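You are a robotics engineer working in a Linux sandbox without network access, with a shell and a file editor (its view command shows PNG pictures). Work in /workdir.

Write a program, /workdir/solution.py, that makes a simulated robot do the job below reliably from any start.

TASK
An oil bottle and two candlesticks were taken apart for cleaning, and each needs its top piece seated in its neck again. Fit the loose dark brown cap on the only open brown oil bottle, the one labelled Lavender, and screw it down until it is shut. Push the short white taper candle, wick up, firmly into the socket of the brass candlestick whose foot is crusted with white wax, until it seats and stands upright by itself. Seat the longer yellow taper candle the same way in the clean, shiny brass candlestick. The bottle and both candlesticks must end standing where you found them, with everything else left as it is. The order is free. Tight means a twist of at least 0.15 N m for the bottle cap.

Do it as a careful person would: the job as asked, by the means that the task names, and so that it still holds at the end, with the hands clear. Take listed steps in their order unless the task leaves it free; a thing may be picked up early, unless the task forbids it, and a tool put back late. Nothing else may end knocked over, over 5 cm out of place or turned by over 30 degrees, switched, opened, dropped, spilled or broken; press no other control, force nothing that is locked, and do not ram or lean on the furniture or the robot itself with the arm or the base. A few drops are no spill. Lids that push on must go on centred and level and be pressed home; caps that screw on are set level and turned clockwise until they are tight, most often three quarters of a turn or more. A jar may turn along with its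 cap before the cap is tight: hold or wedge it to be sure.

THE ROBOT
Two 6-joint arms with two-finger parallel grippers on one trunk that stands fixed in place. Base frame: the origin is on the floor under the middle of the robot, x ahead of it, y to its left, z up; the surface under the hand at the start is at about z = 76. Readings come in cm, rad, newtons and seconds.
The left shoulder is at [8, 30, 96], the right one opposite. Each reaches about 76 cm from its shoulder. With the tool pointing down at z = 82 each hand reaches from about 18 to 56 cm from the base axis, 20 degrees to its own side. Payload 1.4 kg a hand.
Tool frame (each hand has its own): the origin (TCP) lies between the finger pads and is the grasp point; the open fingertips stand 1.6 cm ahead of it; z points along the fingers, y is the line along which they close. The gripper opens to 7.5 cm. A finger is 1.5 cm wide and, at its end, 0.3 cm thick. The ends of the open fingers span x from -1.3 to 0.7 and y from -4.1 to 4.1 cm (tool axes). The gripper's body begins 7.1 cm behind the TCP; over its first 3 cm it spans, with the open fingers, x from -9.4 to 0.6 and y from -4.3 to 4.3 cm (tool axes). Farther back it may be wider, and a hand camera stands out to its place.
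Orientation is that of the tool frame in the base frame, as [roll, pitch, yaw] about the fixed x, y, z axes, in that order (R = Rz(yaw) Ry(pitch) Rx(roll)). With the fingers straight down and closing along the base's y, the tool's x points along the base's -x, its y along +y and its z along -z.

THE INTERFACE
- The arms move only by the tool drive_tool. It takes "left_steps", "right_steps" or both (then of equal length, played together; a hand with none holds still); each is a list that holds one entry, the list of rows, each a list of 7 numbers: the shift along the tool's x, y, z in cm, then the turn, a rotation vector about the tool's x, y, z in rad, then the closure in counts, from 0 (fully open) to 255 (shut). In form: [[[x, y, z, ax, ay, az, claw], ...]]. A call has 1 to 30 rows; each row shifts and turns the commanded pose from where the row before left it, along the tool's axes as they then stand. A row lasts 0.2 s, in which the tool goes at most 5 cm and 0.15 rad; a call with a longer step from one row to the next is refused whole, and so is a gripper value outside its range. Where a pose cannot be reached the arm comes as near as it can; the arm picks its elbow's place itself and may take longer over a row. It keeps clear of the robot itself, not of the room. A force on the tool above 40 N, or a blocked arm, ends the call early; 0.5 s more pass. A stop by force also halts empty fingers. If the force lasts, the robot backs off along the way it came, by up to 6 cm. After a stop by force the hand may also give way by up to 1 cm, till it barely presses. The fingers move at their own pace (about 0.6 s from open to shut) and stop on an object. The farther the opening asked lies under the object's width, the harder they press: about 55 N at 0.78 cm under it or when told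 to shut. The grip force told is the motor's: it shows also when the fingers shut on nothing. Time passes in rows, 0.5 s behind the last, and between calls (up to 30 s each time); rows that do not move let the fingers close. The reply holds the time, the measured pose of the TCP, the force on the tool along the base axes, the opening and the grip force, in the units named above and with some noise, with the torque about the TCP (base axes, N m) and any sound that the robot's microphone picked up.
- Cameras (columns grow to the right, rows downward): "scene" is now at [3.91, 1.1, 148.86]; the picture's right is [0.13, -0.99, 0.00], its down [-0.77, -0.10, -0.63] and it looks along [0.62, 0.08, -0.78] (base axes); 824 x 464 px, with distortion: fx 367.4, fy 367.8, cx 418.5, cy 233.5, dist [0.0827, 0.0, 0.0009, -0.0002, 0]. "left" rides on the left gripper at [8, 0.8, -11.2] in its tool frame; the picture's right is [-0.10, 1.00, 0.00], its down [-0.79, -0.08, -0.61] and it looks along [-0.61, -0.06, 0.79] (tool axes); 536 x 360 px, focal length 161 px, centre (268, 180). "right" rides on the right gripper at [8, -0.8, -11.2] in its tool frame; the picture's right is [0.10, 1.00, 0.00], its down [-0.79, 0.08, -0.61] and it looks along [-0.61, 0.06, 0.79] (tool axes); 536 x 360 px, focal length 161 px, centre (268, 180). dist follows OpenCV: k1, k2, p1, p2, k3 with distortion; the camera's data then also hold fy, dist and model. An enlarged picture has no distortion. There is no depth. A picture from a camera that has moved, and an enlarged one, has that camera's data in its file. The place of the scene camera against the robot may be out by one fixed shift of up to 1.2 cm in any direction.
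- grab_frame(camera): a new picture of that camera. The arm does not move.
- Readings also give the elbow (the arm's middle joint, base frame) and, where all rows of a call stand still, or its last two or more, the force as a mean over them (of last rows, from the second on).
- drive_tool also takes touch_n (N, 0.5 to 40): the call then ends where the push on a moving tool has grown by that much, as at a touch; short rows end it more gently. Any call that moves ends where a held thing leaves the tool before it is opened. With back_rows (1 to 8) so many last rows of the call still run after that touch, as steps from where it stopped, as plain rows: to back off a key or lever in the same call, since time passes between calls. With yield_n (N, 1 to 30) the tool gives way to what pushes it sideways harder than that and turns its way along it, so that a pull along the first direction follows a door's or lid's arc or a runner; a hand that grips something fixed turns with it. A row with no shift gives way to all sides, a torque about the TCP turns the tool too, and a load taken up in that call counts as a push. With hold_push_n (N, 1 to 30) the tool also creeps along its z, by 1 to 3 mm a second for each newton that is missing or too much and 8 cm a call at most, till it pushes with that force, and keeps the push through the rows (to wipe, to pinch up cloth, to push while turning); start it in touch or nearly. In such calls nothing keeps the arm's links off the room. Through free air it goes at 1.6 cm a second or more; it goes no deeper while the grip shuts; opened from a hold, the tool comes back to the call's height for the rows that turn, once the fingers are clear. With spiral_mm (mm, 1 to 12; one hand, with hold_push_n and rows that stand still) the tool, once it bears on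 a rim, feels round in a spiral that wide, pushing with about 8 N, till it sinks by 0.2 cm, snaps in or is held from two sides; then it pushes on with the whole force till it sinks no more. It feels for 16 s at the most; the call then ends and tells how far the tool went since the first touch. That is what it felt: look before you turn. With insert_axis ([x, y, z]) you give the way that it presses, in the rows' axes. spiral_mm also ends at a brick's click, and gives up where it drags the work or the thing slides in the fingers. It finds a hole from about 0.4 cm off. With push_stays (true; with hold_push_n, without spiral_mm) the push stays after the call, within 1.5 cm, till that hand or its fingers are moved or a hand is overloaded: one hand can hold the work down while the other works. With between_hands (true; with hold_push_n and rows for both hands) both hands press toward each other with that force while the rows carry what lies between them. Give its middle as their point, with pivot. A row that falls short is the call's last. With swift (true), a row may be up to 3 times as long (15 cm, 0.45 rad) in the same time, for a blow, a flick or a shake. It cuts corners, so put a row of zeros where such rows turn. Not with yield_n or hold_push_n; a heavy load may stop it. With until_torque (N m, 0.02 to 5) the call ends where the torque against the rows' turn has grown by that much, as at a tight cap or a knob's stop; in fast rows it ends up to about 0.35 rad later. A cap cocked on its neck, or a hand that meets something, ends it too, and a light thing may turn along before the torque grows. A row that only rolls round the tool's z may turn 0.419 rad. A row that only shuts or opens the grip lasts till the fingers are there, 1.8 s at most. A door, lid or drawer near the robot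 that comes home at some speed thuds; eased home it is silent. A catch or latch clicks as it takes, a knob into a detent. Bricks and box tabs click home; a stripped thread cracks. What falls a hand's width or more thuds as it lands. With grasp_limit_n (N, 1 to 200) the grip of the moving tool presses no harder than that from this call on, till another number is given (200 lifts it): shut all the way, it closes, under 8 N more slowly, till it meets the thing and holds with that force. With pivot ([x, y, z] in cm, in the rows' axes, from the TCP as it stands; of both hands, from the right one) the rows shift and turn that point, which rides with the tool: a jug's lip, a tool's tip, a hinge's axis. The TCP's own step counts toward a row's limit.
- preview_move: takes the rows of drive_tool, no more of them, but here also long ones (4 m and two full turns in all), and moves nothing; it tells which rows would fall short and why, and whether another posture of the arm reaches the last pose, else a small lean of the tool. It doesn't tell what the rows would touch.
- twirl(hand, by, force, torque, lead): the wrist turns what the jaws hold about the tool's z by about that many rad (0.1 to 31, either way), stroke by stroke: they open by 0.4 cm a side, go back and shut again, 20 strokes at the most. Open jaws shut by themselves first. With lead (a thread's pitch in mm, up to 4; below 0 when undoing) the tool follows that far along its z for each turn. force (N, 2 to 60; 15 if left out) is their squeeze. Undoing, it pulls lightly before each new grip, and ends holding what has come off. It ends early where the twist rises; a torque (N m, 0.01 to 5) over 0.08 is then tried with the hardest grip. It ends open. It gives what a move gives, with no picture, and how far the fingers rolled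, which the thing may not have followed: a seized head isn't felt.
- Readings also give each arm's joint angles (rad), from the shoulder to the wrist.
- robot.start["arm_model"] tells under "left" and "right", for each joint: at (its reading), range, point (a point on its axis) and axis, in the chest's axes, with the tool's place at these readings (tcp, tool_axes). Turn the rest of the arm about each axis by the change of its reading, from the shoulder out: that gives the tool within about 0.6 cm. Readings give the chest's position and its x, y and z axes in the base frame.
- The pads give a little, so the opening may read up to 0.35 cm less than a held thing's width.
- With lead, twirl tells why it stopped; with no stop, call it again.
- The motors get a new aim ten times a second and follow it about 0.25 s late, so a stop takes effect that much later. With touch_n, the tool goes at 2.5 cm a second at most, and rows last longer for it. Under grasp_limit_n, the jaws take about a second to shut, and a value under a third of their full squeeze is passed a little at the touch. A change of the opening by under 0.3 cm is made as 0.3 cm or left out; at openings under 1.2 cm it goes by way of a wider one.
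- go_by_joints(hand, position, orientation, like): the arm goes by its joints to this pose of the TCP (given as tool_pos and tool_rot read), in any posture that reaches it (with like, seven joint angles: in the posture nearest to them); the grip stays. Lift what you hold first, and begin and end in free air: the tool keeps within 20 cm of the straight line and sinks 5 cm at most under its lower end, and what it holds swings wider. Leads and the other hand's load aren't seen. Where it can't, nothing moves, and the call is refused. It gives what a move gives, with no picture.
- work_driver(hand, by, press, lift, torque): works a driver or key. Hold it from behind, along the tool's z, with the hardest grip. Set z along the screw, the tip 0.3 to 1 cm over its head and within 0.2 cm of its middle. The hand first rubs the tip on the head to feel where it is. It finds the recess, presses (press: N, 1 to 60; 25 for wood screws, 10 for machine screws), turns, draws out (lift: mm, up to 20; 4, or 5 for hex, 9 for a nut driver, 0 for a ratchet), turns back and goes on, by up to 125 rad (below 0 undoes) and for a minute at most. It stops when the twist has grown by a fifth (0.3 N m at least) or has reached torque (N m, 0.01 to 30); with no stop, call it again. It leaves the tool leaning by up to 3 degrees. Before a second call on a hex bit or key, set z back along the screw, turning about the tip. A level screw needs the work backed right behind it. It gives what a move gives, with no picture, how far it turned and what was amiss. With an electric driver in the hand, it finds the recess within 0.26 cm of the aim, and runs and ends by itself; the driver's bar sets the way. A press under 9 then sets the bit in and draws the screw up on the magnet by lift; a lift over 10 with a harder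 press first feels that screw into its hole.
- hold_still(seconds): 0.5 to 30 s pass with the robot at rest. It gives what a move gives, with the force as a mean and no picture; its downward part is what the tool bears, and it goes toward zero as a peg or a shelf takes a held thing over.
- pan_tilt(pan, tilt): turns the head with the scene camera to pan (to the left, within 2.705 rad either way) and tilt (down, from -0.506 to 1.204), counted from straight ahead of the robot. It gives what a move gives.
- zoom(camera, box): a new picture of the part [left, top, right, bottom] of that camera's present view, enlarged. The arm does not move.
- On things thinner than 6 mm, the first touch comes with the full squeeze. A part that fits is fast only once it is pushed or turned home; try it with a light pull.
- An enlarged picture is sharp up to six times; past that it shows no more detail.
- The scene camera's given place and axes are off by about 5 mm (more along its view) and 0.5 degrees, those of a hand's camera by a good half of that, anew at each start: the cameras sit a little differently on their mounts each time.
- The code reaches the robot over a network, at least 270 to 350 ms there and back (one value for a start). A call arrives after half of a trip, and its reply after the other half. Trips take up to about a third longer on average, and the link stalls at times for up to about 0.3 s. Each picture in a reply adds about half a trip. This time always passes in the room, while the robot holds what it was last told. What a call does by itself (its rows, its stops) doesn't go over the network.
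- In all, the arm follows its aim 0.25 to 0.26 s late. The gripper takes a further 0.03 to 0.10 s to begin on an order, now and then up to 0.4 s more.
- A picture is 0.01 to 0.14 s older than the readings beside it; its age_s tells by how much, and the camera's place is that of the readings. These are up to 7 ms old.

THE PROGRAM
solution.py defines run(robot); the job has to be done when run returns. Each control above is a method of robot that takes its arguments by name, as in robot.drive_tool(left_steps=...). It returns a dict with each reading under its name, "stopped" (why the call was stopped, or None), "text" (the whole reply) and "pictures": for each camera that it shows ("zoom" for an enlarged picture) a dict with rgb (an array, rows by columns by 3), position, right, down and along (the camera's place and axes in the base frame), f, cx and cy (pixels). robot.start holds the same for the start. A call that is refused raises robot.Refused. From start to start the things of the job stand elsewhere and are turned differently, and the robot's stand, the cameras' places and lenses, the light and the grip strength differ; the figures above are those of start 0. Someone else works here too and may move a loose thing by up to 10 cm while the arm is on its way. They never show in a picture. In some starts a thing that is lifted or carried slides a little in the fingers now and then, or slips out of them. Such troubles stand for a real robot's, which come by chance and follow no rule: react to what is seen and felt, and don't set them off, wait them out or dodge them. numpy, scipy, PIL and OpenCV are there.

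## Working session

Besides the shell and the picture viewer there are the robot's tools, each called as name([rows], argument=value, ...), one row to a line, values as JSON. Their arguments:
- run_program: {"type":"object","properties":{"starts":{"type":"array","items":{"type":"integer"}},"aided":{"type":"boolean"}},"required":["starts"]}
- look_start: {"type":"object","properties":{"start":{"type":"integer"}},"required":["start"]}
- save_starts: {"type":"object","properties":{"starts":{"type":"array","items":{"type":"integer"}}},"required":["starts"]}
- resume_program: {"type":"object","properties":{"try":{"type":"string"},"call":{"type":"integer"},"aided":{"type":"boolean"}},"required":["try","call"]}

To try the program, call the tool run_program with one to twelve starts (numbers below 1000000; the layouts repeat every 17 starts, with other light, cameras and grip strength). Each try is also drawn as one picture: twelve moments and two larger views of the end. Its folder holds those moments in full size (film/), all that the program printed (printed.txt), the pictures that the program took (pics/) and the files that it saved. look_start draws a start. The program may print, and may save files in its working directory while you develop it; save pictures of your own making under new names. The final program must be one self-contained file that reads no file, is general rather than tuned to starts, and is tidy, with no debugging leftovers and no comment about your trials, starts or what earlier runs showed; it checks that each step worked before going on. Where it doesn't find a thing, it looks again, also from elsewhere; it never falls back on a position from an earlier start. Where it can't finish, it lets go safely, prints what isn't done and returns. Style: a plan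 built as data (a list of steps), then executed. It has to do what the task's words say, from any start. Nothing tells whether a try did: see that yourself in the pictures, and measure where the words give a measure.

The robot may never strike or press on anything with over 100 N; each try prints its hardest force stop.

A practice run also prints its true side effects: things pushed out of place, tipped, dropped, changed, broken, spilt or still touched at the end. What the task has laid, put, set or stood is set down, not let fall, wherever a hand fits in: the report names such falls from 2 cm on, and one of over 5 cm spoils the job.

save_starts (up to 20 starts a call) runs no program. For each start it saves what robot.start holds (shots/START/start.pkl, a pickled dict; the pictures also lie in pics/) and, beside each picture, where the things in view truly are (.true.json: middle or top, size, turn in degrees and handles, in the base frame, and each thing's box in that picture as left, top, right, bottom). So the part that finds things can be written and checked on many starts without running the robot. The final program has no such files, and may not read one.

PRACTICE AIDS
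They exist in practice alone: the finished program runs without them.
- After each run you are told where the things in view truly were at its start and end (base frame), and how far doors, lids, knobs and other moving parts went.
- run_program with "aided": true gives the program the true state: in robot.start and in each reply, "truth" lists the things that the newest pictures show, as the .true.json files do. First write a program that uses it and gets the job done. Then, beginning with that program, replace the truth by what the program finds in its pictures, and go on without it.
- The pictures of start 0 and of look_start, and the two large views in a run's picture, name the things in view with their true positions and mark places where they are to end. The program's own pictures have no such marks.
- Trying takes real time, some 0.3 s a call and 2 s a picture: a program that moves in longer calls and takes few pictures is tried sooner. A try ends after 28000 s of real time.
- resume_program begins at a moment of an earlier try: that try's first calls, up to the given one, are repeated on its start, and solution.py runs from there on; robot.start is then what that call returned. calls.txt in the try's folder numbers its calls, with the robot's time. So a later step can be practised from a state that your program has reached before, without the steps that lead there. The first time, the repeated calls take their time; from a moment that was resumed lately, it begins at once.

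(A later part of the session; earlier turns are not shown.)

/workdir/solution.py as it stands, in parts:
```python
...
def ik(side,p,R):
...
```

View /workdir/view/m.png

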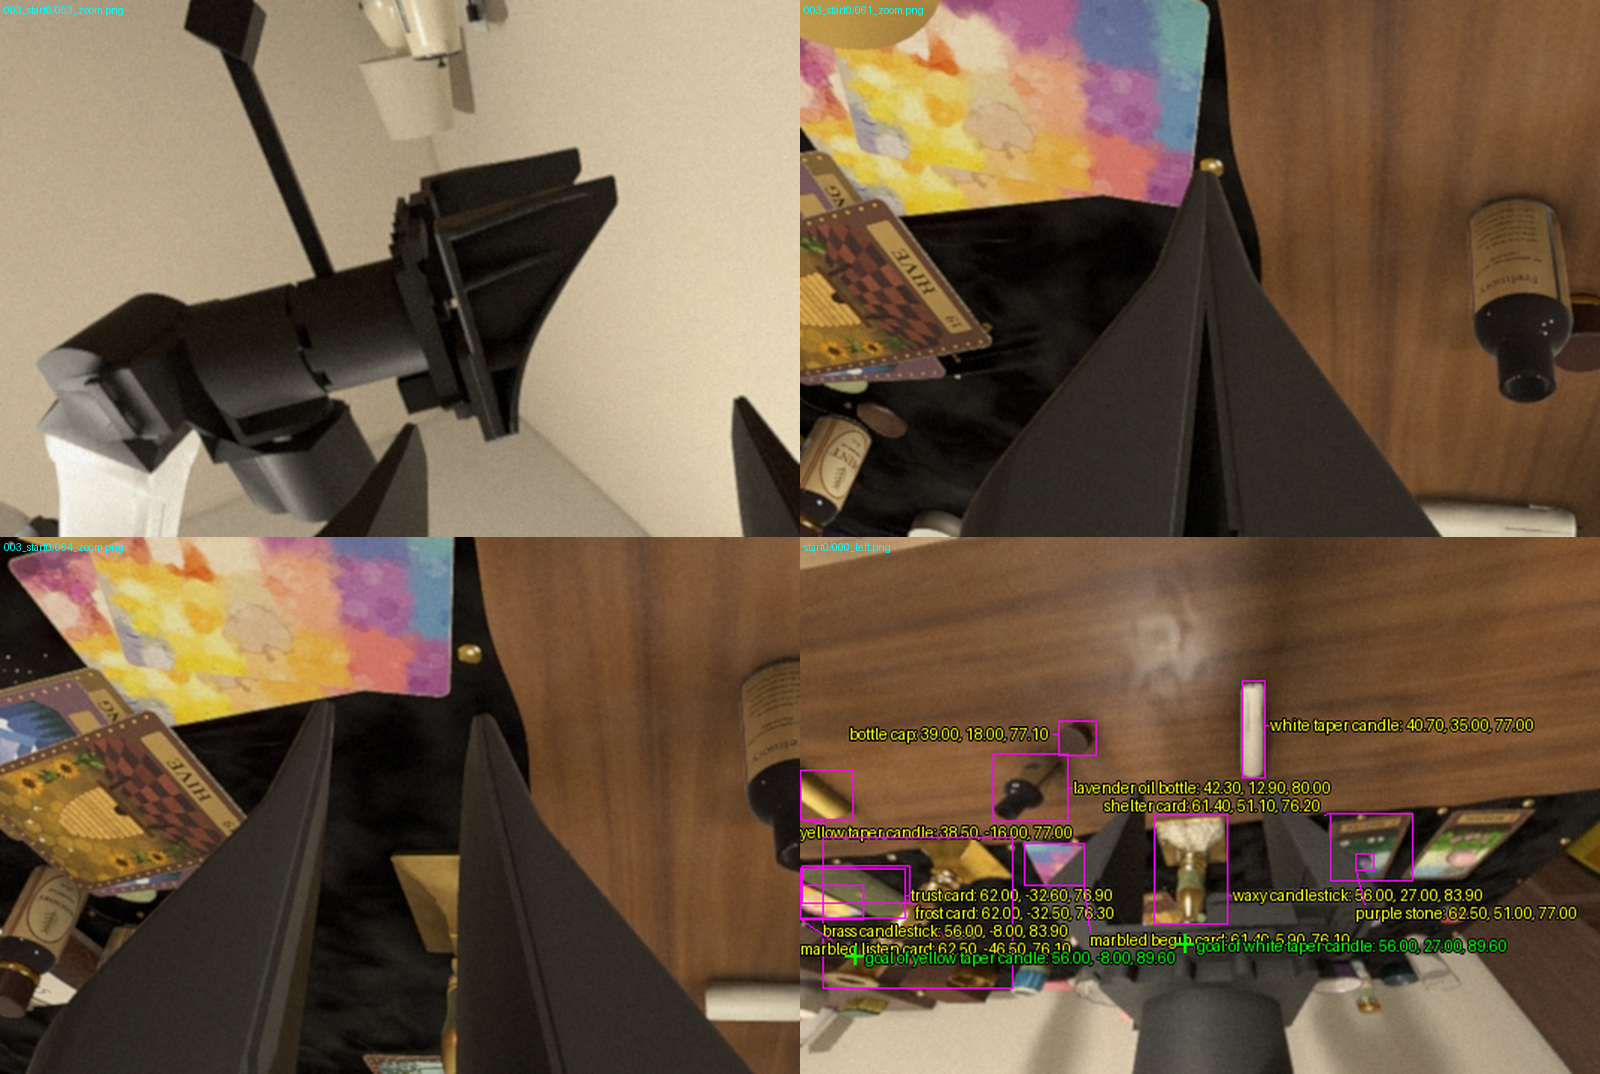

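```bash
cd /workdir
cat > p1_motion.py <<'EOF'
"""Caps the lavender oil bottle and seats the two taper candles.

Lengths are in cm, angles in rad and forces in N, in the robot's base frame.
"""
import cv2
import numpy as np
from scipy.spatial.transform import Rotation

UP = np.array([0.0, 0.0, 1.0])
rad = np.radians


class Trouble(Exception):
    """A step did not work out; the message says what was seen or felt."""


def unit(v):
    v = np.asarray(v, float)
    return v / np.linalg.norm(v, axis=-1, keepdims=True)


def turned(vector):
    """The rotation matrix of a rotation vector."""
    return Rotation.from_rotvec(vector).as_matrix()


def turn_of(matrix):
    """The rotation vector of a rotation matrix."""
    return Rotation.from_matrix(matrix).as_rotvec()


def level(angle):
    """The horizontal unit vector with this heading."""
    return np.array([np.cos(angle), np.sin(angle), 0.0])


def heading_of(v):
    return np.arctan2(v[1], v[0])


def wrapped(angle):
    return (angle + np.pi) % (2 * np.pi) - np.pi


def at_height(p, z):
    return np.array([p[0], p[1], z], float)


def attitude(heading, pitch):
    """Tool axes with the fingers pitched down, closing level, and the camera underneath."""
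    z = np.cos(pitch) * level(heading) - np.sin(pitch) * UP
    y = level(heading + np.pi / 2)
    return np.c_[np.cross(y, z), y, z]


# ---------------------------------------------------------------- the arms

UPPER_ARM, FOREARM, WRIST_LINK = 26.40, 25.23, 7.39
ELBOW_BEND = 0.240
TCP_FROM_WRIST = np.array([4.37, 0.0, 16.64])
JOINT_LOW = np.array([-2.58, -1.535, 0.28, -1.535, 0.035, -2.059])
JOINT_HIGH = np.array([2.58, 2.059, 3.054, 1.535, 3.106, 2.059])
STIFFNESS = np.array([80.0, 80.0, 80.0, 10.0, 10.0, 10.0])       # N m per rad
FRICTION_LAG = np.array([5.0, 13.0, 7.0, 5.0, 5.0, 6.0]) * 1e-3  # rad
FULL_OPENING = 7.5


class Arm:
    """One arm: its kinematics, its readings, and moves that make up for joint friction."""

    def __init__(self, body, side):
        self.body, self.side = body, side
        self.sign = 1 if side == "left" else -1
        self.base = np.array([6.0, 30.0 * self.sign, 96.0])
        self.read(body.robot.start)
        self.command = (self.p, self.R)
        self.goal = self.q
        self.claw = 0.0
        self.way = np.zeros(6)
        self.lag = np.array([-FRICTION_LAG, FRICTION_LAG])

    def read(self, reply):
        self.p = np.array(reply[self.side + "_tool_pos"], float)
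        self.R = Rotation.from_euler("xyz", reply[self.side + "_tool_rot"]).as_matrix()
        self.force = np.array(reply[self.side + "_force"], float)
        self.torque = np.array(reply[self.side + "_torque"], float)
        self.opening = reply[self.side + "_gripper_width"]
        self.q = self.joints(self.p, self.R)

    def joints(self, p, R):
        """Joint angles for a tool pose; the elbow's is out of range if it is too far."""
        wrist = p - R @ TCP_FROM_WRIST - self.base
        yaw = heading_of(wrist)
        out, side, z = level(yaw), level(yaw + np.pi / 2), R[:, 2]
        link = unit(z - (z @ side) * side)
        x0 = np.cross(side, link)
        roll = np.arctan2(R[:, 0] @ np.cross(z, x0), R[:, 0] @ x0)
        end = wrist - WRIST_LINK * link
        r, h = end @ out - 2.0, end[2]
        cosine = (r * r + h * h - UPPER_ARM ** 2 - FOREARM ** 2) / (2 * UPPER_ARM * FOREARM)
        bend = np.arccos(np.clip(cosine, -1, 1))
        rise = np.arctan2(h, r) + np.arctan2(FOREARM * np.sin(bend),
                                             UPPER_ARM + FOREARM * np.cos(bend))
        pitch = np.arctan2(-link[2], link @ out)
        return np.array([-self.sign * yaw, np.pi / 2 - rise, bend + ELBOW_BEND,
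                         pitch + rise - bend - ELBOW_BEND,
                         np.pi / 2 + self.sign * np.arcsin(np.clip(z @ side, -1, 1)),
                         -self.sign * roll])

    def chain(self, q):
        """Elbow, end of the forearm, wrist and tool axes at these joint angles."""
        yaw = -self.sign * q[0]
        out, side = level(yaw), level(yaw + np.pi / 2)
        rise = np.pi / 2 - q[1]
        upper, fore, link = (np.cos(a) * out + np.sin(a) * UP for a in
                             (rise, rise - q[2] + ELBOW_BEND, rise - q[2] - q[3]))
        elbow = self.base + 2.0 * out + UPPER_ARM * upper
        end = elbow + FOREARM * fore
        swing, roll = self.sign * (q[4] - np.pi / 2), -self.sign * q[5]
        z = np.cos(swing) * link + np.sin(swing) * side
        x0 = np.cross(side, link)
        x = np.cos(roll) * x0 + np.sin(roll) * np.cross(z, x0)
        return elbow, end, end + WRIST_LINK * link, np.c_[x, np.cross(z, x), z]

    def pose(self, q):
        _, _, wrist, R = self.chain(q)
        return wrist + R @ TCP_FROM_WRIST, R

    def jacobian(self, q):
        """Shift (m) and turn of the tool for each joint's turn."""
        p, R = self.pose(q)
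        moved = [self.pose(q + step) for step in np.eye(6) * 1e-5]
        return np.array([np.r_[(p2 - p) / 100, turn_of(R2 @ R.T)] for p2, R2 in moved]).T / 1e-5

    @staticmethod
    def leeway(q):
        """How far the joints are from their nearest limit."""
        return min(np.min(q - JOINT_LOW), np.min(JOINT_HIGH - q))

    def send(self, commands, **options):
        """Plays joint commands, a row each; after a stop the arm aims where it stands."""
        rows = []
        p, R = self.command
        for q in commands:
            p2, R2 = self.pose(np.clip(q, JOINT_LOW + 0.005, JOINT_HIGH - 0.005))
            turn = turn_of(R.T @ R2)
            n = int(max(np.linalg.norm(p2 - p) / 4.9, np.linalg.norm(turn) / 0.148)) + 1
            for k in range(n):
                shift = (R @ turned(turn * k / n)).T @ (p2 - p) / n
                rows.append([float(v) for v in (*shift, *turn / n, self.claw)])
            p, R = p2, R2
        self.command = (p, R)
        for first in range(0, len(rows), 30):
            steps = {self.side + "_steps": [rows[first:first + 30]]}
            reply = self.body.call("drive_tool", **steps, **options)
            if reply["stopped"]:
                self.command, self.goal, self.way = (self.p, self.R), self.q, np.zeros(6)
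                return reply["stopped"]
        return None

    def lead(self):
        """What has to be added to the joint angles to overcome friction."""
        return self.lag.mean(0) + self.way * (self.lag[1] - self.lag[0]) / 2

    def follow(self, path, free=True):
        """Goes along joint angles. Moves in free air also teach each joint's lag."""
        last = self.q if free else self.goal
        commands, start = [], self.q
        for q in path:
            moving = np.abs(q - last) > 4e-4
            self.way = np.where(moving, np.sign(q - last), self.way)
            last = np.where(moving, q, last)
            commands.append(q + self.lead())
        self.goal = path[-1]
        stopped = self.send(commands)
        if stopped:
            raise Trouble(f"the {self.side} arm was stopped: {stopped}")
        if free:
            slid = ((self.q - start) * self.way > 1e-3) | (len(path) > 4)
            miss = np.clip(self.goal - self.q, -0.02, 0.02)
            for row, way in enumerate((-1, 1)):
                self.lag[row] += np.where(self.way == way, miss * np.where(slid, 0.9, 0.5), 0)

    def eased(self, q0, q1, speed):
        """Shares of the way between two postures, one a row, slow at both ends."""
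        (p0, R0), (p1, R1) = self.pose(q0), self.pose(q1)
        length = max(np.linalg.norm(p1 - p0), 25 * np.linalg.norm(turn_of(R1 @ R0.T)),
                     25 * np.abs(q1 - q0).max())
        n = int(length / (0.2 * speed) + min(length, 2.0)) + 1
        t = np.arange(1, n + 1) / n
        return t - 0.6 * np.sin(2 * np.pi * t) / (2 * np.pi)

    def swing_path(self, q0, q1, speed=12.0):
        return [q0 + s * (q1 - q0) for s in self.eased(q0, q1, speed)]

    def line_path(self, q0, p1, R1, speed=8.0):
        p0, R0 = self.pose(q0)
        turn = turn_of(R1 @ R0.T)
        return [self.joints(p0 + s * (p1 - p0), turned(s * turn) @ R0)
                for s in self.eased(q0, self.joints(p1, R1), speed)]

    def aim(self):
        return self.pose(self.goal)

    def line(self, p, R=None, speed=8.0, free=True):
        """Takes the TCP straight to p."""
        R = self.aim()[1] if R is None else R
        path = self.line_path(self.q if free else self.goal, p, R, speed)
        if min(map(self.leeway, path)) < 0:
            raise Trouble(f"the {self.side} arm does not reach {np.round(p, 1)}")
        self.follow(path, free)

    def settle(self, within=0.1, tries=3):
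        """Creeps up on the present goal until the readings agree with it."""
        for _ in range(tries):
            if np.linalg.norm(self.p - self.aim()[0]) < within:
                return
            self.follow([self.goal] * 2)

    def fingers(self, opening, force=200):
        """Sets the opening; zero shuts the fingers with the given force."""
        self.claw = 255 * (1 - opening / FULL_OPENING)
        self.send([self.joints(*self.command)], grasp_limit_n=force)
        return self.opening


class Body:
    """The robot, with both arms' readings kept up to date."""

    def __init__(self, robot):
        self.robot, self.reply = robot, robot.start
        self.left, self.right = Arm(self, "left"), Arm(self, "right")

    def call(self, control, **arguments):
        reply = getattr(self.robot, control)(**arguments)
        if "left_tool_pos" in reply:
            self.reply = reply
            self.left.read(reply)
            self.right.read(reply)
        return reply

EOF
cat > e.py <<'EOF'
import pickle
np.set_printoptions(precision=2,suppress=True,linewidth=190)
def run(robot):
    B=Body(robot);rng=np.random.default_rng(0);D=[]
    def rep(A,tag):
        D.append((A.side,tag,A.goal,A.q,A.joints(*A.command),A.way.copy()))
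        print(tag,A.side[0],'err',A.p-A.aim()[0],'dq',np.round(1e3*(A.q-A.goal),1),'lag',np.round(1e3*(A.joints(*A.command)-A.q),1))
    for A,p,R in ((B.left,[38,16,95.],attitude(rad(-25),rad(90))),(B.right,[45,-25,104.],attitude(rad(25),rad(22)))):
        p=np.array(p);A.line(A.p+[0,0,6]);A.follow(A.swing_path(A.q,A.joints(p,R)));rep(A,'big')
        for k in range(2):A.follow([A.goal]*2);rep(A,' set')
        for k in range(10):
            d=unit(rng.normal(size=3))*[3,1,.3,.3,.15][k%5];p=p+d
            A.line(p,R);rep(A,'mv%.1f'%np.linalg.norm(d))
            A.follow([A.goal]*2);rep(A,' set')
    pickle.dump(D,open('d.pkl','wb'))
    print(' '*2000)
EOF
cat p1_motion.py e.py > solution.py; python3 - <<'EOF'
import pickle,numpy as np,lib
from p1_motion import *
class R: start=pickle.load(open('/workdir/shots/0/start.pkl','rb'))
B=Body(R)
for A in (B.left,B.right):
    p=np.array([40,10,90.]);G=attitude(.4,.7);q=A.joints(p,G);print(q,lib.ik(A.side,p,G)[0],A.pose(q)[0],np.abs(A.pose(q)[1]-G).max())
EOF
```

```text
[0.76 0.25 2.   0.45 2.35 0.98] [0.76 0.25 0.   2.   0.45 2.35 0.98] [40. 10. 90.] 2.220446049250313e-16
[0.97 0.53 1.67 0.16 1.99 0.39] [0.97 0.53 0.   1.67 0.16 1.99 0.39] [40. 10. 90.] 1.6653345369377348e-16
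```

run_program(starts=[2,3], aided=true)

```text
start 2: the program ran to its end; ended at 64 s after 48 calls; force stops 0; side effects: none; picture: runs/015_start2/film.png
truly, at the start (base frame, cm): lavender oil bottle middle [51.3, 5.2, 80.0], turned 54.0 degrees; white taper candle middle [45.7, 30.0, 77.0], turned -90.0 degrees; waxy candlestick socket top [61.0, 22.0, 89.6], turned -89.0 degrees; yellow taper candle middle [43.5, -21.0, 77.0], turned -90.0 degrees; brass candlestick socket top [61.0, -13.0, 89.6], turned -97.0 degrees; bottle cap middle [44.0, 13.0, 77.1], turned -90.0 degrees; waxy candlestick middle [61.0, 22.0, 83.9], turned -90.0 degrees; brass candlestick middle [61.0, -13.0, 83.9], turned -90.0 degrees; trust card middle [67.0, -37.6, 76.9], its own corners [[59.8, -32.9, 76.8], [60.0, -42.5, 76.8], [74.2, -42.3, 76.9], [74.0, -32.6, 76.9]], 100% lying open; shelter card middle [66.4, 46.1, 76.2], its own corners [[59.0, 50.5, 76.1], [59.6, 40.8, 76.1], [73.8, 41.7, 76.1], [73.2, 51.4, 76.1]], 100% lying open; purple stone middle [67.5, 46.0, 77.0], turned 145.0 degrees; marbled listen card middle [67.5, -51.5, 76.1], its own corners [[59.9, -47.4, 76.0], [60.9, -57.1, 76.0], [75.1, -55.6, 76.0], [74.1, -45.9, 76.0]], 100% lying open; marbled begin card middle [66.4, 0.9, 76.1], its own corners [[60.5, 7.1, 76.0], [58.4, -2.4, 76.0], [72.3, -5.4, 76.0], [74.3, 4.1, 76.1]], 100% lying open; renewal card middle [66.9, 59.9, 76.2], its own corners [[60.2, 65.3, 76.1], [59.5, 55.6, 76.1], [73.6, 54.5, 76.1], [74.4, 64.2, 76.1]], 100% lying open; pink stone middle [68.0, 60.0, 77.0], turned -74.0 degrees; marbled breathe card middle [69.4, 2.3, 76.0], its own corners [[61.7, 6.1, 76.0], [63.1, -3.5, 76.0], [77.1, -1.5, 76.0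], [75.7, 8.1, 76.0]], 100% lying open
truly, at the end (base frame, cm): lavender oil bottle middle [51.3, 5.2, 80.0], turned 54.0 degrees; white taper candle middle [45.7, 30.0, 77.0], turned -90.0 degrees; waxy candlestick socket top [61.0, 22.0, 89.6], turned -89.0 degrees; yellow taper candle middle [43.5, -21.0, 77.0], turned -90.0 degrees; brass candlestick socket top [61.0, -13.0, 89.6], turned -97.0 degrees; bottle cap middle [44.0, 13.0, 77.1], turned -90.0 degrees; waxy candlestick middle [61.0, 22.0, 83.9], turned -90.0 degrees; brass candlestick middle [61.0, -13.0, 83.9], turned -90.0 degrees; marbled begin card middle [66.4, 0.9, 76.1], its own corners [[60.5, 7.1, 76.0], [58.4, -2.4, 76.0], [72.3, -5.4, 76.0], [74.3, 4.1, 76.1]], 100% lying open; marbled breathe card middle [69.4, 2.3, 76.0], its own corners [[61.7, 6.1, 76.0], [63.1, -3.5, 76.0], [77.1, -1.5, 76.0], [75.7, 8.1, 76.0]], 100% lying open; trust card middle [67.0, -37.6, 76.9], its own corners [[59.8, -32.9, 76.8], [60.0, -42.5, 76.8], [74.2, -42.3, 76.9], [74.0, -32.6, 76.9]], 100% lying open
err [-0.1   0.07 -0.39] dq [ 2.9  4.2  1.4  9.   2.3 -0.6] lag [ 0.4 -1.9 -6.1  0.3  5.4 -2.3]
mv0.3 r err [0.14 0.03 0.05] dq [ 1.   2.9  0.6 -9.3  0.8  0.4] lag [-0.2 -6.8  1.5 -1.2  4.8  2.7]
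 set r err [0.14 0.03 0.07] dq [ 2.2  2.3  0.3 -8.9  3.9  1.1] lag [-2.5 -8.8 -6.3 10.1 -1.6 -3.4]
mv0.1 r err [ 0.06 -0.01  0.18] dq [ 1.2 -2.4  0.4 -6.5  4.5  2.6] lag [-2.6 -5.3 -6.6 12.1 -4.1 -5.5]
 set r err [-0.16  0.08 -0.07] dq [ 2.2 -1.6 -2.1 11.2 -0.7 -1.9] lag [-4.7  0.2 -4.3 -2.3 -3.  -2.3]

start 3: the program ran to its end; ended at 68 s after 48 calls; force stops 0; side effects: none; picture: runs/015_start3/film.png
truly, at the start (base frame, cm): lavender oil bottle middle [46.9, 9.0, 80.0], turned 117.0 degrees; white taper candle middle [40.7, 30.0, 77.0], turned -90.0 degrees; waxy candlestick socket top [56.0, 22.0, 89.6], turned -89.0 degrees; yellow taper candle middle [38.5, -21.0, 77.0], turned -90.0 degrees; brass candlestick socket top [56.0, -13.0, 89.6], turned -97.0 degrees; waxy candlestick middle [56.0, 22.0, 83.9], turned -90.0 degrees; bottle cap middle [39.0, 13.0, 77.1], turned -90.0 degrees; brass candlestick middle [56.0, -13.0, 83.9], turned -90.0 degrees; trust card middle [62.0, -37.6, 76.9], its own corners [[54.8, -32.9, 76.8], [55.0, -42.5, 76.8], [69.2, -42.3, 76.9], [69.0, -32.6, 76.9]], 100% lying open; shelter card middle [61.4, 46.1, 76.2], its own corners [[54.0, 50.5, 76.1], [54.6, 40.8, 76.1], [68.8, 41.7, 76.1], [68.2, 51.4, 76.1]], 100% lying open; purple stone middle [62.5, 46.0, 77.0], turned 145.0 degrees; marbled listen card middle [62.5, -51.5, 76.1], its own corners [[54.9, -47.4, 76.0], [55.9, -57.1, 76.0], [70.1, -55.6, 76.0], [69.1, -45.9, 76.0]], 100% lying open; lighter trigger middle [75.4, -33.4, 76.9], slid to -0.0 (shut 0.0, open 0.9); marbled begin card middle [61.4, 0.9, 76.1], its own corners [[55.5, 7.1, 76.0], [53.4, -2.4, 76.0], [67.3, -5.4, 76.0], [69.3, 4.1, 76.1]], 100% lying open; candle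 lighter middle [75.7, -36.2, 76.9], turned -90.0 degrees; renewal card middle [61.9, 59.9, 76.2], its own corners [[55.2, 65.3, 76.1], [54.5, 55.6, 76.1], [68.6, 54.5, 76.1], [69.4, 64.2, 76.1]], 100% lying open
truly, at the end (base frame, cm): lavender oil bottle middle [46.9, 9.0, 80.0], turned 117.0 degrees; white taper candle middle [40.7, 30.0, 77.0], turned -90.0 degrees; waxy candlestick socket top [56.0, 22.0, 89.6], turned -89.0 degrees; yellow taper candle middle [38.5, -21.0, 77.0], turned -90.0 degrees; brass candlestick socket top [56.0, -13.0, 89.6], turned -97.0 degrees; bottle cap middle [39.0, 13.0, 77.1], turned -90.0 degrees; waxy candlestick middle [56.0, 22.0, 83.9], turned -90.0 degrees; brass candlestick middle [56.0, -13.0, 83.9], turned -90.0 degrees; marbled begin card middle [61.4, 0.9, 76.1], its own corners [[55.5, 7.1, 76.0], [53.4, -2.4, 76.0], [67.3, -5.4, 76.0], [69.3, 4.1, 76.1]], 100% lying open; marbled breathe card middle [64.4, 2.3, 76.0], its own corners [[56.7, 6.1, 76.0], [58.1, -3.5, 76.0], [72.1, -1.5, 76.0], [70.7, 8.1, 76.0]], 100% lying open; trust card middle [62.0, -37.6, 76.9], its own corners [[54.8, -32.9, 76.8], [55.0, -42.5, 76.8], [69.2, -42.3, 76.9], [69.0, -32.6, 76.9]], 100% lying open; moss card middle [62.0, -37.5, 76.8], its own corners [[54.8, -32.8, 76.8], [55.0, -42.5, 76.8], [69.2, -42.2, 76.8], [69.0, -32.5, 76.8]], 100% lying open; ember card middle [61.9, -37.5, 76.5], its own corners [[54.8, -32.7, 76.4], [54.9, -42.4, 76.4], [69.1, -42.2, 76.5], [69.0, -32.5, 76.4]], 100% lying open; hive card middle [74.6, 13.1, 76.8], its own corners [[66.4, 15.7, 77.1], [69.2, 6.5, 76.3], [82.8, 10.6, 76.4], [80.0, 19.8, 77.1]], 100% lying open; summit card middle [75.9, 12.3, 76.6], its own corners [[69.9, 18.5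, 77.2], [72.3, 4.5, 76.1], [81.9, 6.2, 76.1], [79.4, 20.2, 77.1]], 100% lying open
truly, parts that move: lighter trigger slides from 0 (shut) to 9 (open) mm: -0 at the start, -0 to -0 on the way, -0 at the end
0.05  0.1   0.06] dq [ 1.  -2.4  1.6 -2.  -4.  -0.6] lag [ 2.3 -9.9  7.1 -4.5  7.1  4.3]
mv0.3 r err [ 0.04 -0.07  0.13] dq [-2.2 -2.8  2.6 -7.4 -1.1 -1.6] lag [ 4.5 -7.4  4.6 10.1  7.9  5.6]
 set r err [ 0.   -0.09  0.02] dq [-3.2 -1.4  1.8 -2.4 -2.5 -2.5] lag [ 6.6  1.  -8.  11.7 10.3  7.3]
mv0.1 r err [-0.07 -0.02  0.09] dq [-1.6 -4.2  1.4 -0.4 -2.   1.9] lag [ 3.2  5.1 -8.5 11.8  3.3  4.2]
 set r err [-0.04  0.02 -0.03] dq [ 0.1 -0.  -0.5  2.6 -0.8  1.1] lag [ 5.   3.  -7.3  9.   9.9 -1. ]
```

```bash
cd /workdir; ls runs | tail -2; cat runs/015_start2/printed.txt | cut -c1-200 | head -48; cat runs/016_start3/printed.txt | cut -c1-200 | head -24
```

```text
015_start2
015_start3
big l err [ 0.26 -0.19 -0.04] dq [ -0.3   8.4 -11.7  -1.6  -5.7  -3.6] lag [ 5.3  4.6  1.   0.9  0.7 -2.4]
 set l err [ 0.07 -0.05 -0.19] dq [-0.2  5.8 -0.7 -3.1 -0.6  3.5] lag [  5.5 -15.8   7.7   3.8   5.6   2.5]
 set l err [-0.02  0.   -0.02] dq [ 0.5 -2.8  4.6 -3.8  0.6  0.2] lag [  4.9 -12.4   3.    6.1   5.   -3. ]
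mv3.0 l err [-0.18  0.02 -0.06] dq [ 2.1 -5.9 11.5 -3.6  0.6 -1.2] lag [  3.1  11.4 -11.6   7.8  -0.5   4. ]
 set l err [-0.08  0.14 -0.04] dq [-2.6 -2.7  6.1 -0.3 -0.4 -0.9] lag [ -2.4  13.5 -16.5   7.8  -0.1   4.8]
mv1.0 l err [-0.05  0.03  0.14] dq [-0.6 -3.9  0.   1.9 -0.4  1.1] lag [  3.9  17.2 -16.    5.8   0.2   3.2]
 set l err [ 0.08 -0.13  0.03] dq [ 2.4  3.2 -6.7  0.5  0.6  0.2] lag [ 1.4 13.6 -9.3 -5.5 -0.6 -3.2]
mv0.3 l err [ 0.02 -0.09 -0.04] dq [ 1.   0.2  0.9 -3.1 -1.6  1.8] lag [-3.6 13.7  2.6 -2.4  1.3 -4.8]
 set l err [ 0.02  0.05 -0.01] dq [-0.1 -2.5  3.8 -3.3  3.6  1.7] lag [ -3.5  16.2 -13.7   9.3   1.4  -6.3]
mv0.3 l err [ 0.06 -0.01 -0.12] dq [-0.   5.3 -3.   0.7  0.6 -2.3] lag [  1.6 -18.    5.7  -3.5   0.5   5.6]
 set l err [0.07 0.02 0.05] dq [-1.3  0.7 -3.6  0.9  1.6  5.4] lag [  3.  -18.2   9.   -4.   -1.   -0. ]
mv0.1 l err [-0.03  0.07  0.2 ] dq [-1.8 -3.4 -3.3  4.7 -1.6 -2.1] lag [  4.1 -14.7  10.5  -8.2   1.3  -3.4]
 set l err [-0.03  0.05 -0.27] dq [-1.2  3.9  5.8 -2.8 -0.6  0.5] lag [ 5.1 11.1  4.3 -5.   2.4 -0.1]
mv3.0 l err [ 0.06 -0.09  0.18] dq [  2.2   2.8 -11.5   6.7   0.5  -3.1] lag [  2.4 -17.8  16.3 -12.    1.6   3.1]
 set l err [0.01 0.1  0.09] dq [-3.3 -4.8  3.2 -1.4 -1.4  0.5] lag [ -0.2 -12.6  12.   -9.9   2.6   2.3]
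mv1.0 l err [-0.12 -0.11 -0.13] dq [ 3.2 -0.7  6.6 -3.9 -0.7  6. ] lag [ -3.7 -12.4   5.8  -6.2   2.3  -9.6]
 set l err [-0.01  0.13 -0.1 ] dq [-2.3  2.   1.9  1.1  0.2 -7.5] lag [ -1.2   9.5 -13.7   6.5   1.7  -1.5]
mv0.3 l err [ 0.08 -0.07  0.15] dq [-0.  -0.3 -6.5  1.7 -1.4  0.7] lag [ 2.6 10.  -7.1  4.9  3.2  1.7]
 set l err [ 0.03 -0.06 -0.14] dq [ 1.9 -0.1  5.2 -7.1  1.7 -0.3] lag [ 0.7 10.1  1.2  0.5  0.8 -1.9]
mv0.3 l err [-0.21  0.03  0.07] dq [ 2.6 -8.6  9.9 -1.2  1.6  2.3] lag [ -4.   18.6 -17.6   6.3   0.8  -4.2]
 set l err [-0.09 -0.05  0.04] dq [ 3.  -2.3  1.8  0.6  1.6  2.7] lag [ -6.7  16.7 -14.4   5.5   0.   -5.8]
mv0.1 l err [-0.03  0.1   0.06] dq [-1.3 -0.9 -0.7  3.7  1.5 -1.5] lag [ -3.9 -11.5   2.5  -3.9  -0.7  -2.9]
 set l err [-0.05  0.08 -0.25] dq [-1.1  0.9  9.4 -5.3  0.4 -1.3] lag [ 1.9 15.5 -7.   3.2 -0.3  3.1]
big r err [-0.06 -0.1   0.49] dq [ -3.5 -11.   -2.4   1.3  -2.8  -2.5] lag [ -1.5 -14.2   9.4  -6.3  -2.2  -3.5]
 set r err [ 0.01  0.07 -0.21] dq [ 1.9  4.   2.3 -2.1  0.4  0.4] lag [ 3.1  9.   6.8 -4.1  4.6  5.6]
 set r err [-0.14 -0.09 -0.01] dq [-2.8 -7.5  8.4 -4.4 -0.4  2.2] lag [ 0.9 -7.8 -2.6  0.7  5.1  3.5]
mv3.0 r err [0.11 0.11 0.23] dq [  1.7  -1.2   1.9 -13.8  -3.5   1.2] lag [-1.  -7.3  5.1 12.3  1.  -5. ]
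 set r err [ 0.03  0.02 -0.1 ] dq [ 0.9  3.   0.7 -1.7 -0.1 -2.6] lag [-1.7  6.4  0.9 12.5  5.  -2.3]
mv1.0 r err [-0.15 -0.13 -0.64] dq [-5.9  5.2 10.4  1.5 -6.2 -5.4] lag [ 9.2  1.5 -9.4 10.9 11.2  9.1]
 set r err [ 0.01  0.09 -0.17] dq [ 5.   2.3  2.7 -2.3  7.5  5.2] lag [  3.6  -9.8 -11.   -2.    3.1   3.4]
mv0.3 r err [-0.1  -0.06  0.09] dq [-3.2 -4.7  0.2  4.1 -4.  -1.1] lag [  1.9  -4.9 -10.9   7.    4.6  -1.4]
 set r err [-0.03  0.06  0.1 ] dq [ 1.7 -1.5 -2.9  4.1 -0.   0.2] lag [ 2.4  3.5 -8.  -6.3  3.9  3.7]
mv0.3 r err [-0.1   0.07 -0.18] dq [ 1.5 -0.9  4.3  1.  -0.2  1.2] lag [  0.1   4.3 -12.6   6.4   4.5  -2.7]
 set r err [ 0.08 -0.    0.09] dq [-0.   1.8 -3.  -1.2 -0.   0.6] lag [ 0.3  2.4 -9.2 -3.1  4.5 -3.2]
mv0.1 r err [-0.04  0.06  0.05] dq [ 2.  -1.8 -0.6  2.1  0.5 -1.1] lag [ 0.6  4.4 -8.9 -5.3  3.4  4.8]
 set r err [ 0.   -0.02  0.01] dq [ 1.2 -0.1 -1.6  2.8  4.2  1.4] lag [-0.8  4.3  6.9 -7.1  0.2  2.9]
mv3.0 r err [ 0.01 -0.09 -0.01] dq [-3.6  0.4  0.1 -0.1 -3.  -1.6] lag [ 4.4 -5.7 -9.   6.7  6.4  4.6]
 set r err [0.01 0.09 0.09] dq [ 3.  -0.5 -1.4 -0.8  1.9  1.3] lag [ 1.  -5.2 -7.6  7.5  4.2  3.2]
mv1.0 r err [-0.07 -0.04 -0.23] dq [-1.9  2.2  0.1  7.5 -1.9 -0.5] lag [  3.2   2.   -7.8 -13.2   6.3   3.8]
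 set r err [ 0.08 -0.    0.19] dq [-0.6  0.1 -3.5 -2.2 -0.8  0.5] lag [  3.6  -5.6  -4.4 -10.2   6.9   3.2]
mv0.3 r err [-0.06  0.04 -0.08] dq [ 0.2 -1.8  4.4 -2.4 -1.8  0.7] lag [ 3.4 -3.7  1.7  9.5  8.6  2.8]
 set r err [-0.1   0.07 -0.39] dq [ 2.9  4.2  1.4  9.   2.3 -0.6] lag [ 0.4 -1.9 -6.1  0.3  5.4 -2.3]
mv0.3 r err [0.14 0.03 0.05] dq [ 1.   2.9  0.6 -9.3  0.8  0.4] lag [-0.2 -6.8  1.5 -1.2  4.8  2.7]
 set r err [0.14 0.03 0.07] dq [ 2.2  2.3  0.3 -8.9  3.9  1.1] lag [-2.5 -8.8 -6.3 10.1 -1.6 -3.4]
mv0.1 r err [ 0.06 -0.01  0.18] dq [ 1.2 -2.4  0.4 -6.5  4.5  2.6] lag [-2.6 -5.3 -6.6 12.1 -4.1 -5.5]
 set r err [-0.16  0.08 -0.07] dq [ 2.2 -1.6 -2.1 11.2 -0.7 -1.9] lag [-4.7  0.2 -4.3 -2.3 -3.  -2.3]
                                                                                                                                                                                                        cat: runs/016_start3/printed.txt: No such file or directory
```

```bash
cd /workdir && python3 - <<'EOF'
import pickle,numpy as np
import cv2
img=np.full((4*220,6*260,3),255,np.uint8)
r=0
for s in (2,3):
    D=pickle.load(open(f'runs/015_start{s}/d.pkl','rb'))
    for side in ('left','right'):
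        E=[d for d in D if d[0]==side]
        q=np.array([d[3] for d in E]);c=np.array([d[4] for d in E]);dq=np.diff(q,axis=0)*1e3;lag=(c-q)[1:]*1e3
        for j in range(6):
            x0,y0=j*260+130,r*220+110
            cv2.line(img,(x0-120,y0),(x0+120,y0),(180,)*3);cv2.line(img,(x0,y0-100),(x0,y0+100),(180,)*3)
            for k in (-10,10):cv2.line(img,(x0-120,y0-5*k),(x0+120,y0-5*k),(225,)*3)
            for a,b in zip(dq[:,j],lag[:,j]):
                cv2.circle(img,(int(x0+np.clip(a,-30,30)*4),int(y0-b*5)),3,(200,0,0),-1)
            cv2.putText(img,f'{s}{side[0]} j{j}',(x0-120,y0-90),0,.5,(0,0,0))
        r+=1
cv2.imwrite('view/m.png',img)
EOF
```

```text
(no output)
```

View /workdir/view/m.png

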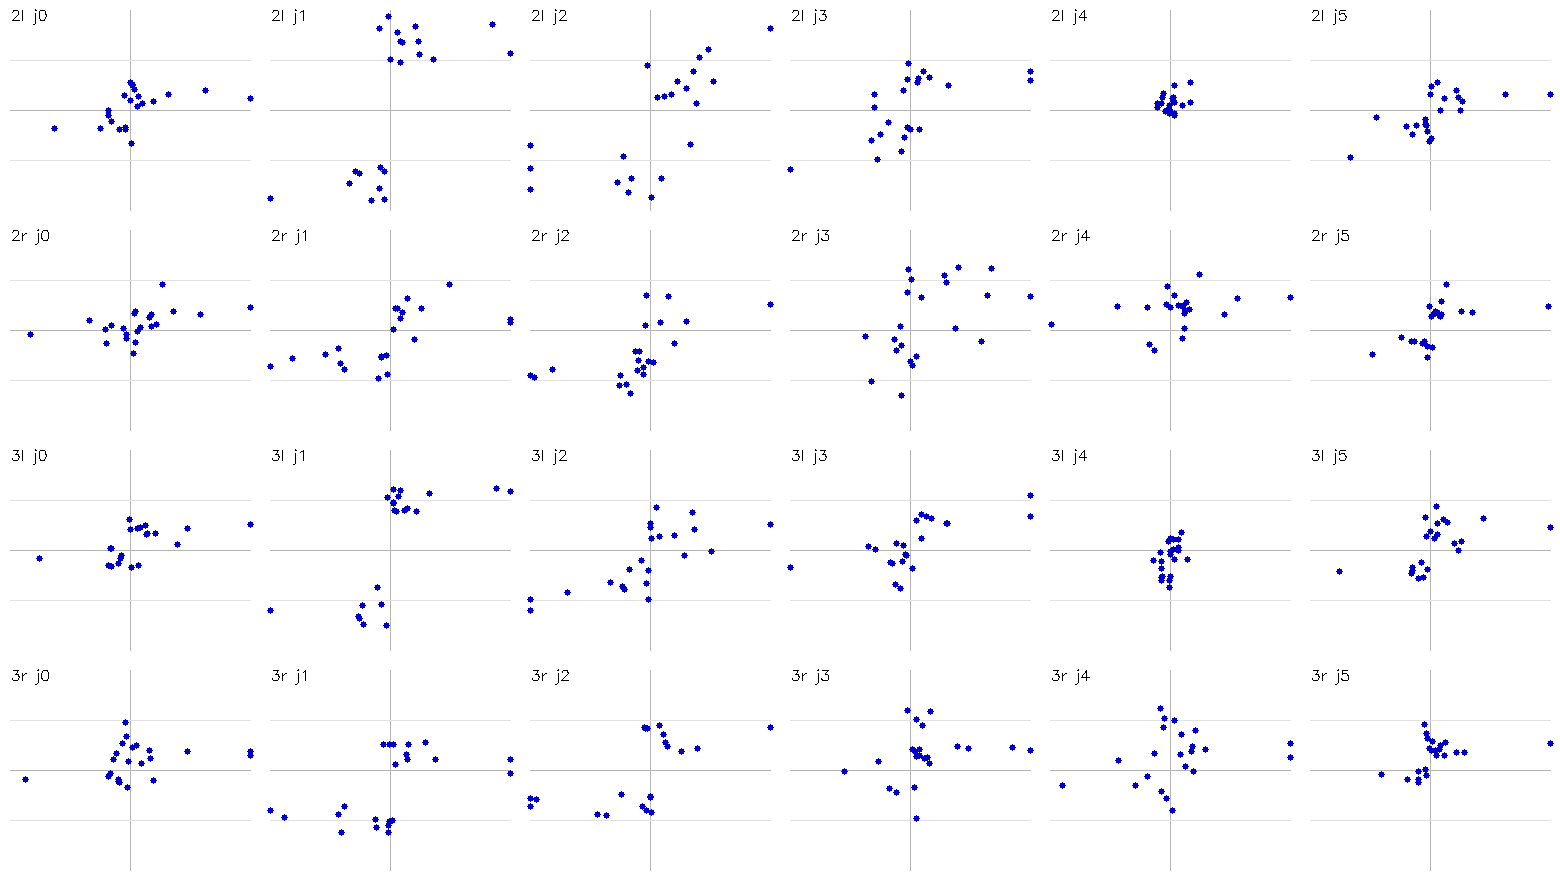

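```bash
cd /workdir && cat > e.py <<'EOF'
np.set_printoptions(precision=1,suppress=True,linewidth=190)
def run(robot):
    B=Body(robot);A=B.left
    p=np.array([38,16,95.]);R=attitude(rad(-25),rad(90));A.line(A.p+[0,0,6]);A.follow(A.swing_path(A.q,A.joints(p,R)))
    jr=lambda:np.array(B.reply['left_joint angles'])[[0,1,3,4,5,6]]
    q0=jr();c0=A.joints(*A.command);p0=A.p.copy()
    def rep(t):print(t,'cmd',1e3*(A.joints(*A.command)-c0),'ik',1e3*(A.q-q0),'jr',1e3*(jr()-q0),'p',10*(A.p-p0))
    print(B.reply['left_tool_pos'],B.reply['left_tool_rot'],B.reply['left_joint angles'])
    for k in range(4):B.call('hold_still',seconds=.5);rep('hold')
    for j in (3,1):
        for k in list(range(1,9))+list(range(7,-3,-1)):
            c=c0.copy();c[j]+=k*(.002 if j==3 else .005);A.send([c]);rep('j%d'%j)
        A.send([c0])
    print(' '*2000)
EOF
cat p1_motion.py e.py > solution.py
```

```text
(no output)
```

run_program(starts=[2], aided=true)

```text
start 2: the program ran to its end; ended at 49 s after 44 calls; force stops 0; side effects: none; picture: runs/016_start2/film.png
truly, at the start (base frame, cm): lavender oil bottle middle [51.3, 5.2, 80.0], turned 54.0 degrees; white taper candle middle [45.7, 30.0, 77.0], turned -90.0 degrees; waxy candlestick socket top [61.0, 22.0, 89.6], turned -89.0 degrees; yellow taper candle middle [43.5, -21.0, 77.0], turned -90.0 degrees; brass candlestick socket top [61.0, -13.0, 89.6], turned -97.0 degrees; bottle cap middle [44.0, 13.0, 77.1], turned -90.0 degrees; waxy candlestick middle [61.0, 22.0, 83.9], turned -90.0 degrees; brass candlestick middle [61.0, -13.0, 83.9], turned -90.0 degrees; trust card middle [67.0, -37.6, 76.9], its own corners [[59.8, -32.9, 76.8], [60.0, -42.5, 76.8], [74.2, -42.3, 76.9], [74.0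, -32.6, 76.9]], 100% lying open; shelter card middle [66.4, 46.1, 76.2], its own corners [[59.0, 50.5, 76.1], [59.6, 40.8, 76.1], [73.8, 41.7, 76.1], [73.2, 51.4, 76.1]], 100% lying open; purple stone middle [67.5, 46.0, 77.0], turned 145.0 degrees; marbled listen card middle [67.5, -51.5, 76.1], its own corners [[59.9, -47.4, 76.0], [60.9, -57.1, 76.0], [75.1, -55.6, 76.0], [74.1, -45.9, 76.0]], 100% lying open; marbled begin card middle [66.4, 0.9, 76.1], its own corners [[60.5, 7.1, 76.0], [58.4, -2.4, 76.0], [72.3, -5.4, 76.0], [74.3, 4.1, 76.1]], 100% lying open; renewal card middle [66.9, 59.9, 76.2], its own corners [[60.2, 65.3, 76.1], [59.5, 55.6, 76.1], [73.6, 54.5, 76.1], [74.4, 64.2, 76.1]], 100% lying open; pink stone middle [68.0, 60.0, 77.0], turned -74.0 degrees; marbled breathe card middle [69.4, 2.3, 76.0], its own corners [[61.7, 6.1, 76.0], [63.1, -3.5, 76.0], [77.1, -1.5, 76.0], [75.7, 8.1, 76.0]], 100% lying open
truly, at the end (base frame, cm): lavender oil bottle middle [51.3, 5.2, 80.0], turned 54.0 degrees; white taper candle middle [45.7, 30.0, 77.0], turned -90.0 degrees; waxy candlestick socket top [61.0, 22.0, 89.6], turned -89.0 degrees; yellow taper candle middle [43.5, -21.0, 77.0], turned -90.0 degrees; brass candlestick socket top [61.0, -13.0, 89.6], turned -97.0 degrees; bottle cap middle [44.0, 13.0, 77.1], turned -90.0 degrees; waxy candlestick middle [61.0, 22.0, 83.9], turned -90.0 degrees; brass candlestick middle [61.0, -13.0, 83.9], turned -90.0 degrees; trust card middle [67.0, -37.6, 76.9], its own corners [[59.8, -32.9, 76.8], [60.0, -42.5, 76.8], [74.2, -42.3, 76.9], [74.0, -32.6, 76.9]], 100% lying open; marbled begin card middle [66.4, 0.9, 76.1], its own corners [[60.5, 7.1, 76.0], [58.4, -2.4, 76.0], [72.3, -5.4, 76.0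], [74.3, 4.1, 76.1]], 100% lying open; marbled listen card middle [67.5, -51.5, 76.1], its own corners [[59.9, -47.4, 76.0], [60.9, -57.1, 76.0], [75.1, -55.6, 76.0], [74.1, -45.9, 76.0]], 100% lying open; marbled breathe card middle [69.4, 2.3, 76.0], its own corners [[61.7, 6.1, 76.0], [63.1, -3.5, 76.0], [77.1, -1.5, 76.0], [75.7, 8.1, 76.0]], 100% lying open; candle lighter middle [80.7, -36.2, 76.9], turned -90.0 degrees
  0.  0.] p [-0.1 -1.4 -8.8]
j1 cmd [ 0.  5. -0.  0.  0. -0.] ik [ 3.5 25.5 -2.2  5.4 -1.1 -1.1] jr [ 4. 28. -5.  5.  0.  0.] p [-0.9 -0.9 -7.4]
j1 cmd [ 0.  0. -0.  0.  0.  0.] ik [ 1.9 11.3  0.5 -2.  -2.6 -2.7] jr [ 2. 12. -1. -2.  0.  0.] p [ 0.5 -1.1 -3.6]
j1 cmd [ 0. -5.  0. -0.  0. -0.] ik [ 2.2 12.9 -1.6  2.4 -1.5 -2.4] jr [ 2. 12. -1.  0.  0.  0.] p [ 0.  -0.8 -3.5]
j1 cmd [  0. -10.   0.  -0.   0.   0.] ik [ 4.7 10.4 -1.8  3.1  0.4 -1.9] jr [ 4. 11. -3.  2.  1.  0.] p [-0.3 -1.3 -2.6]
```

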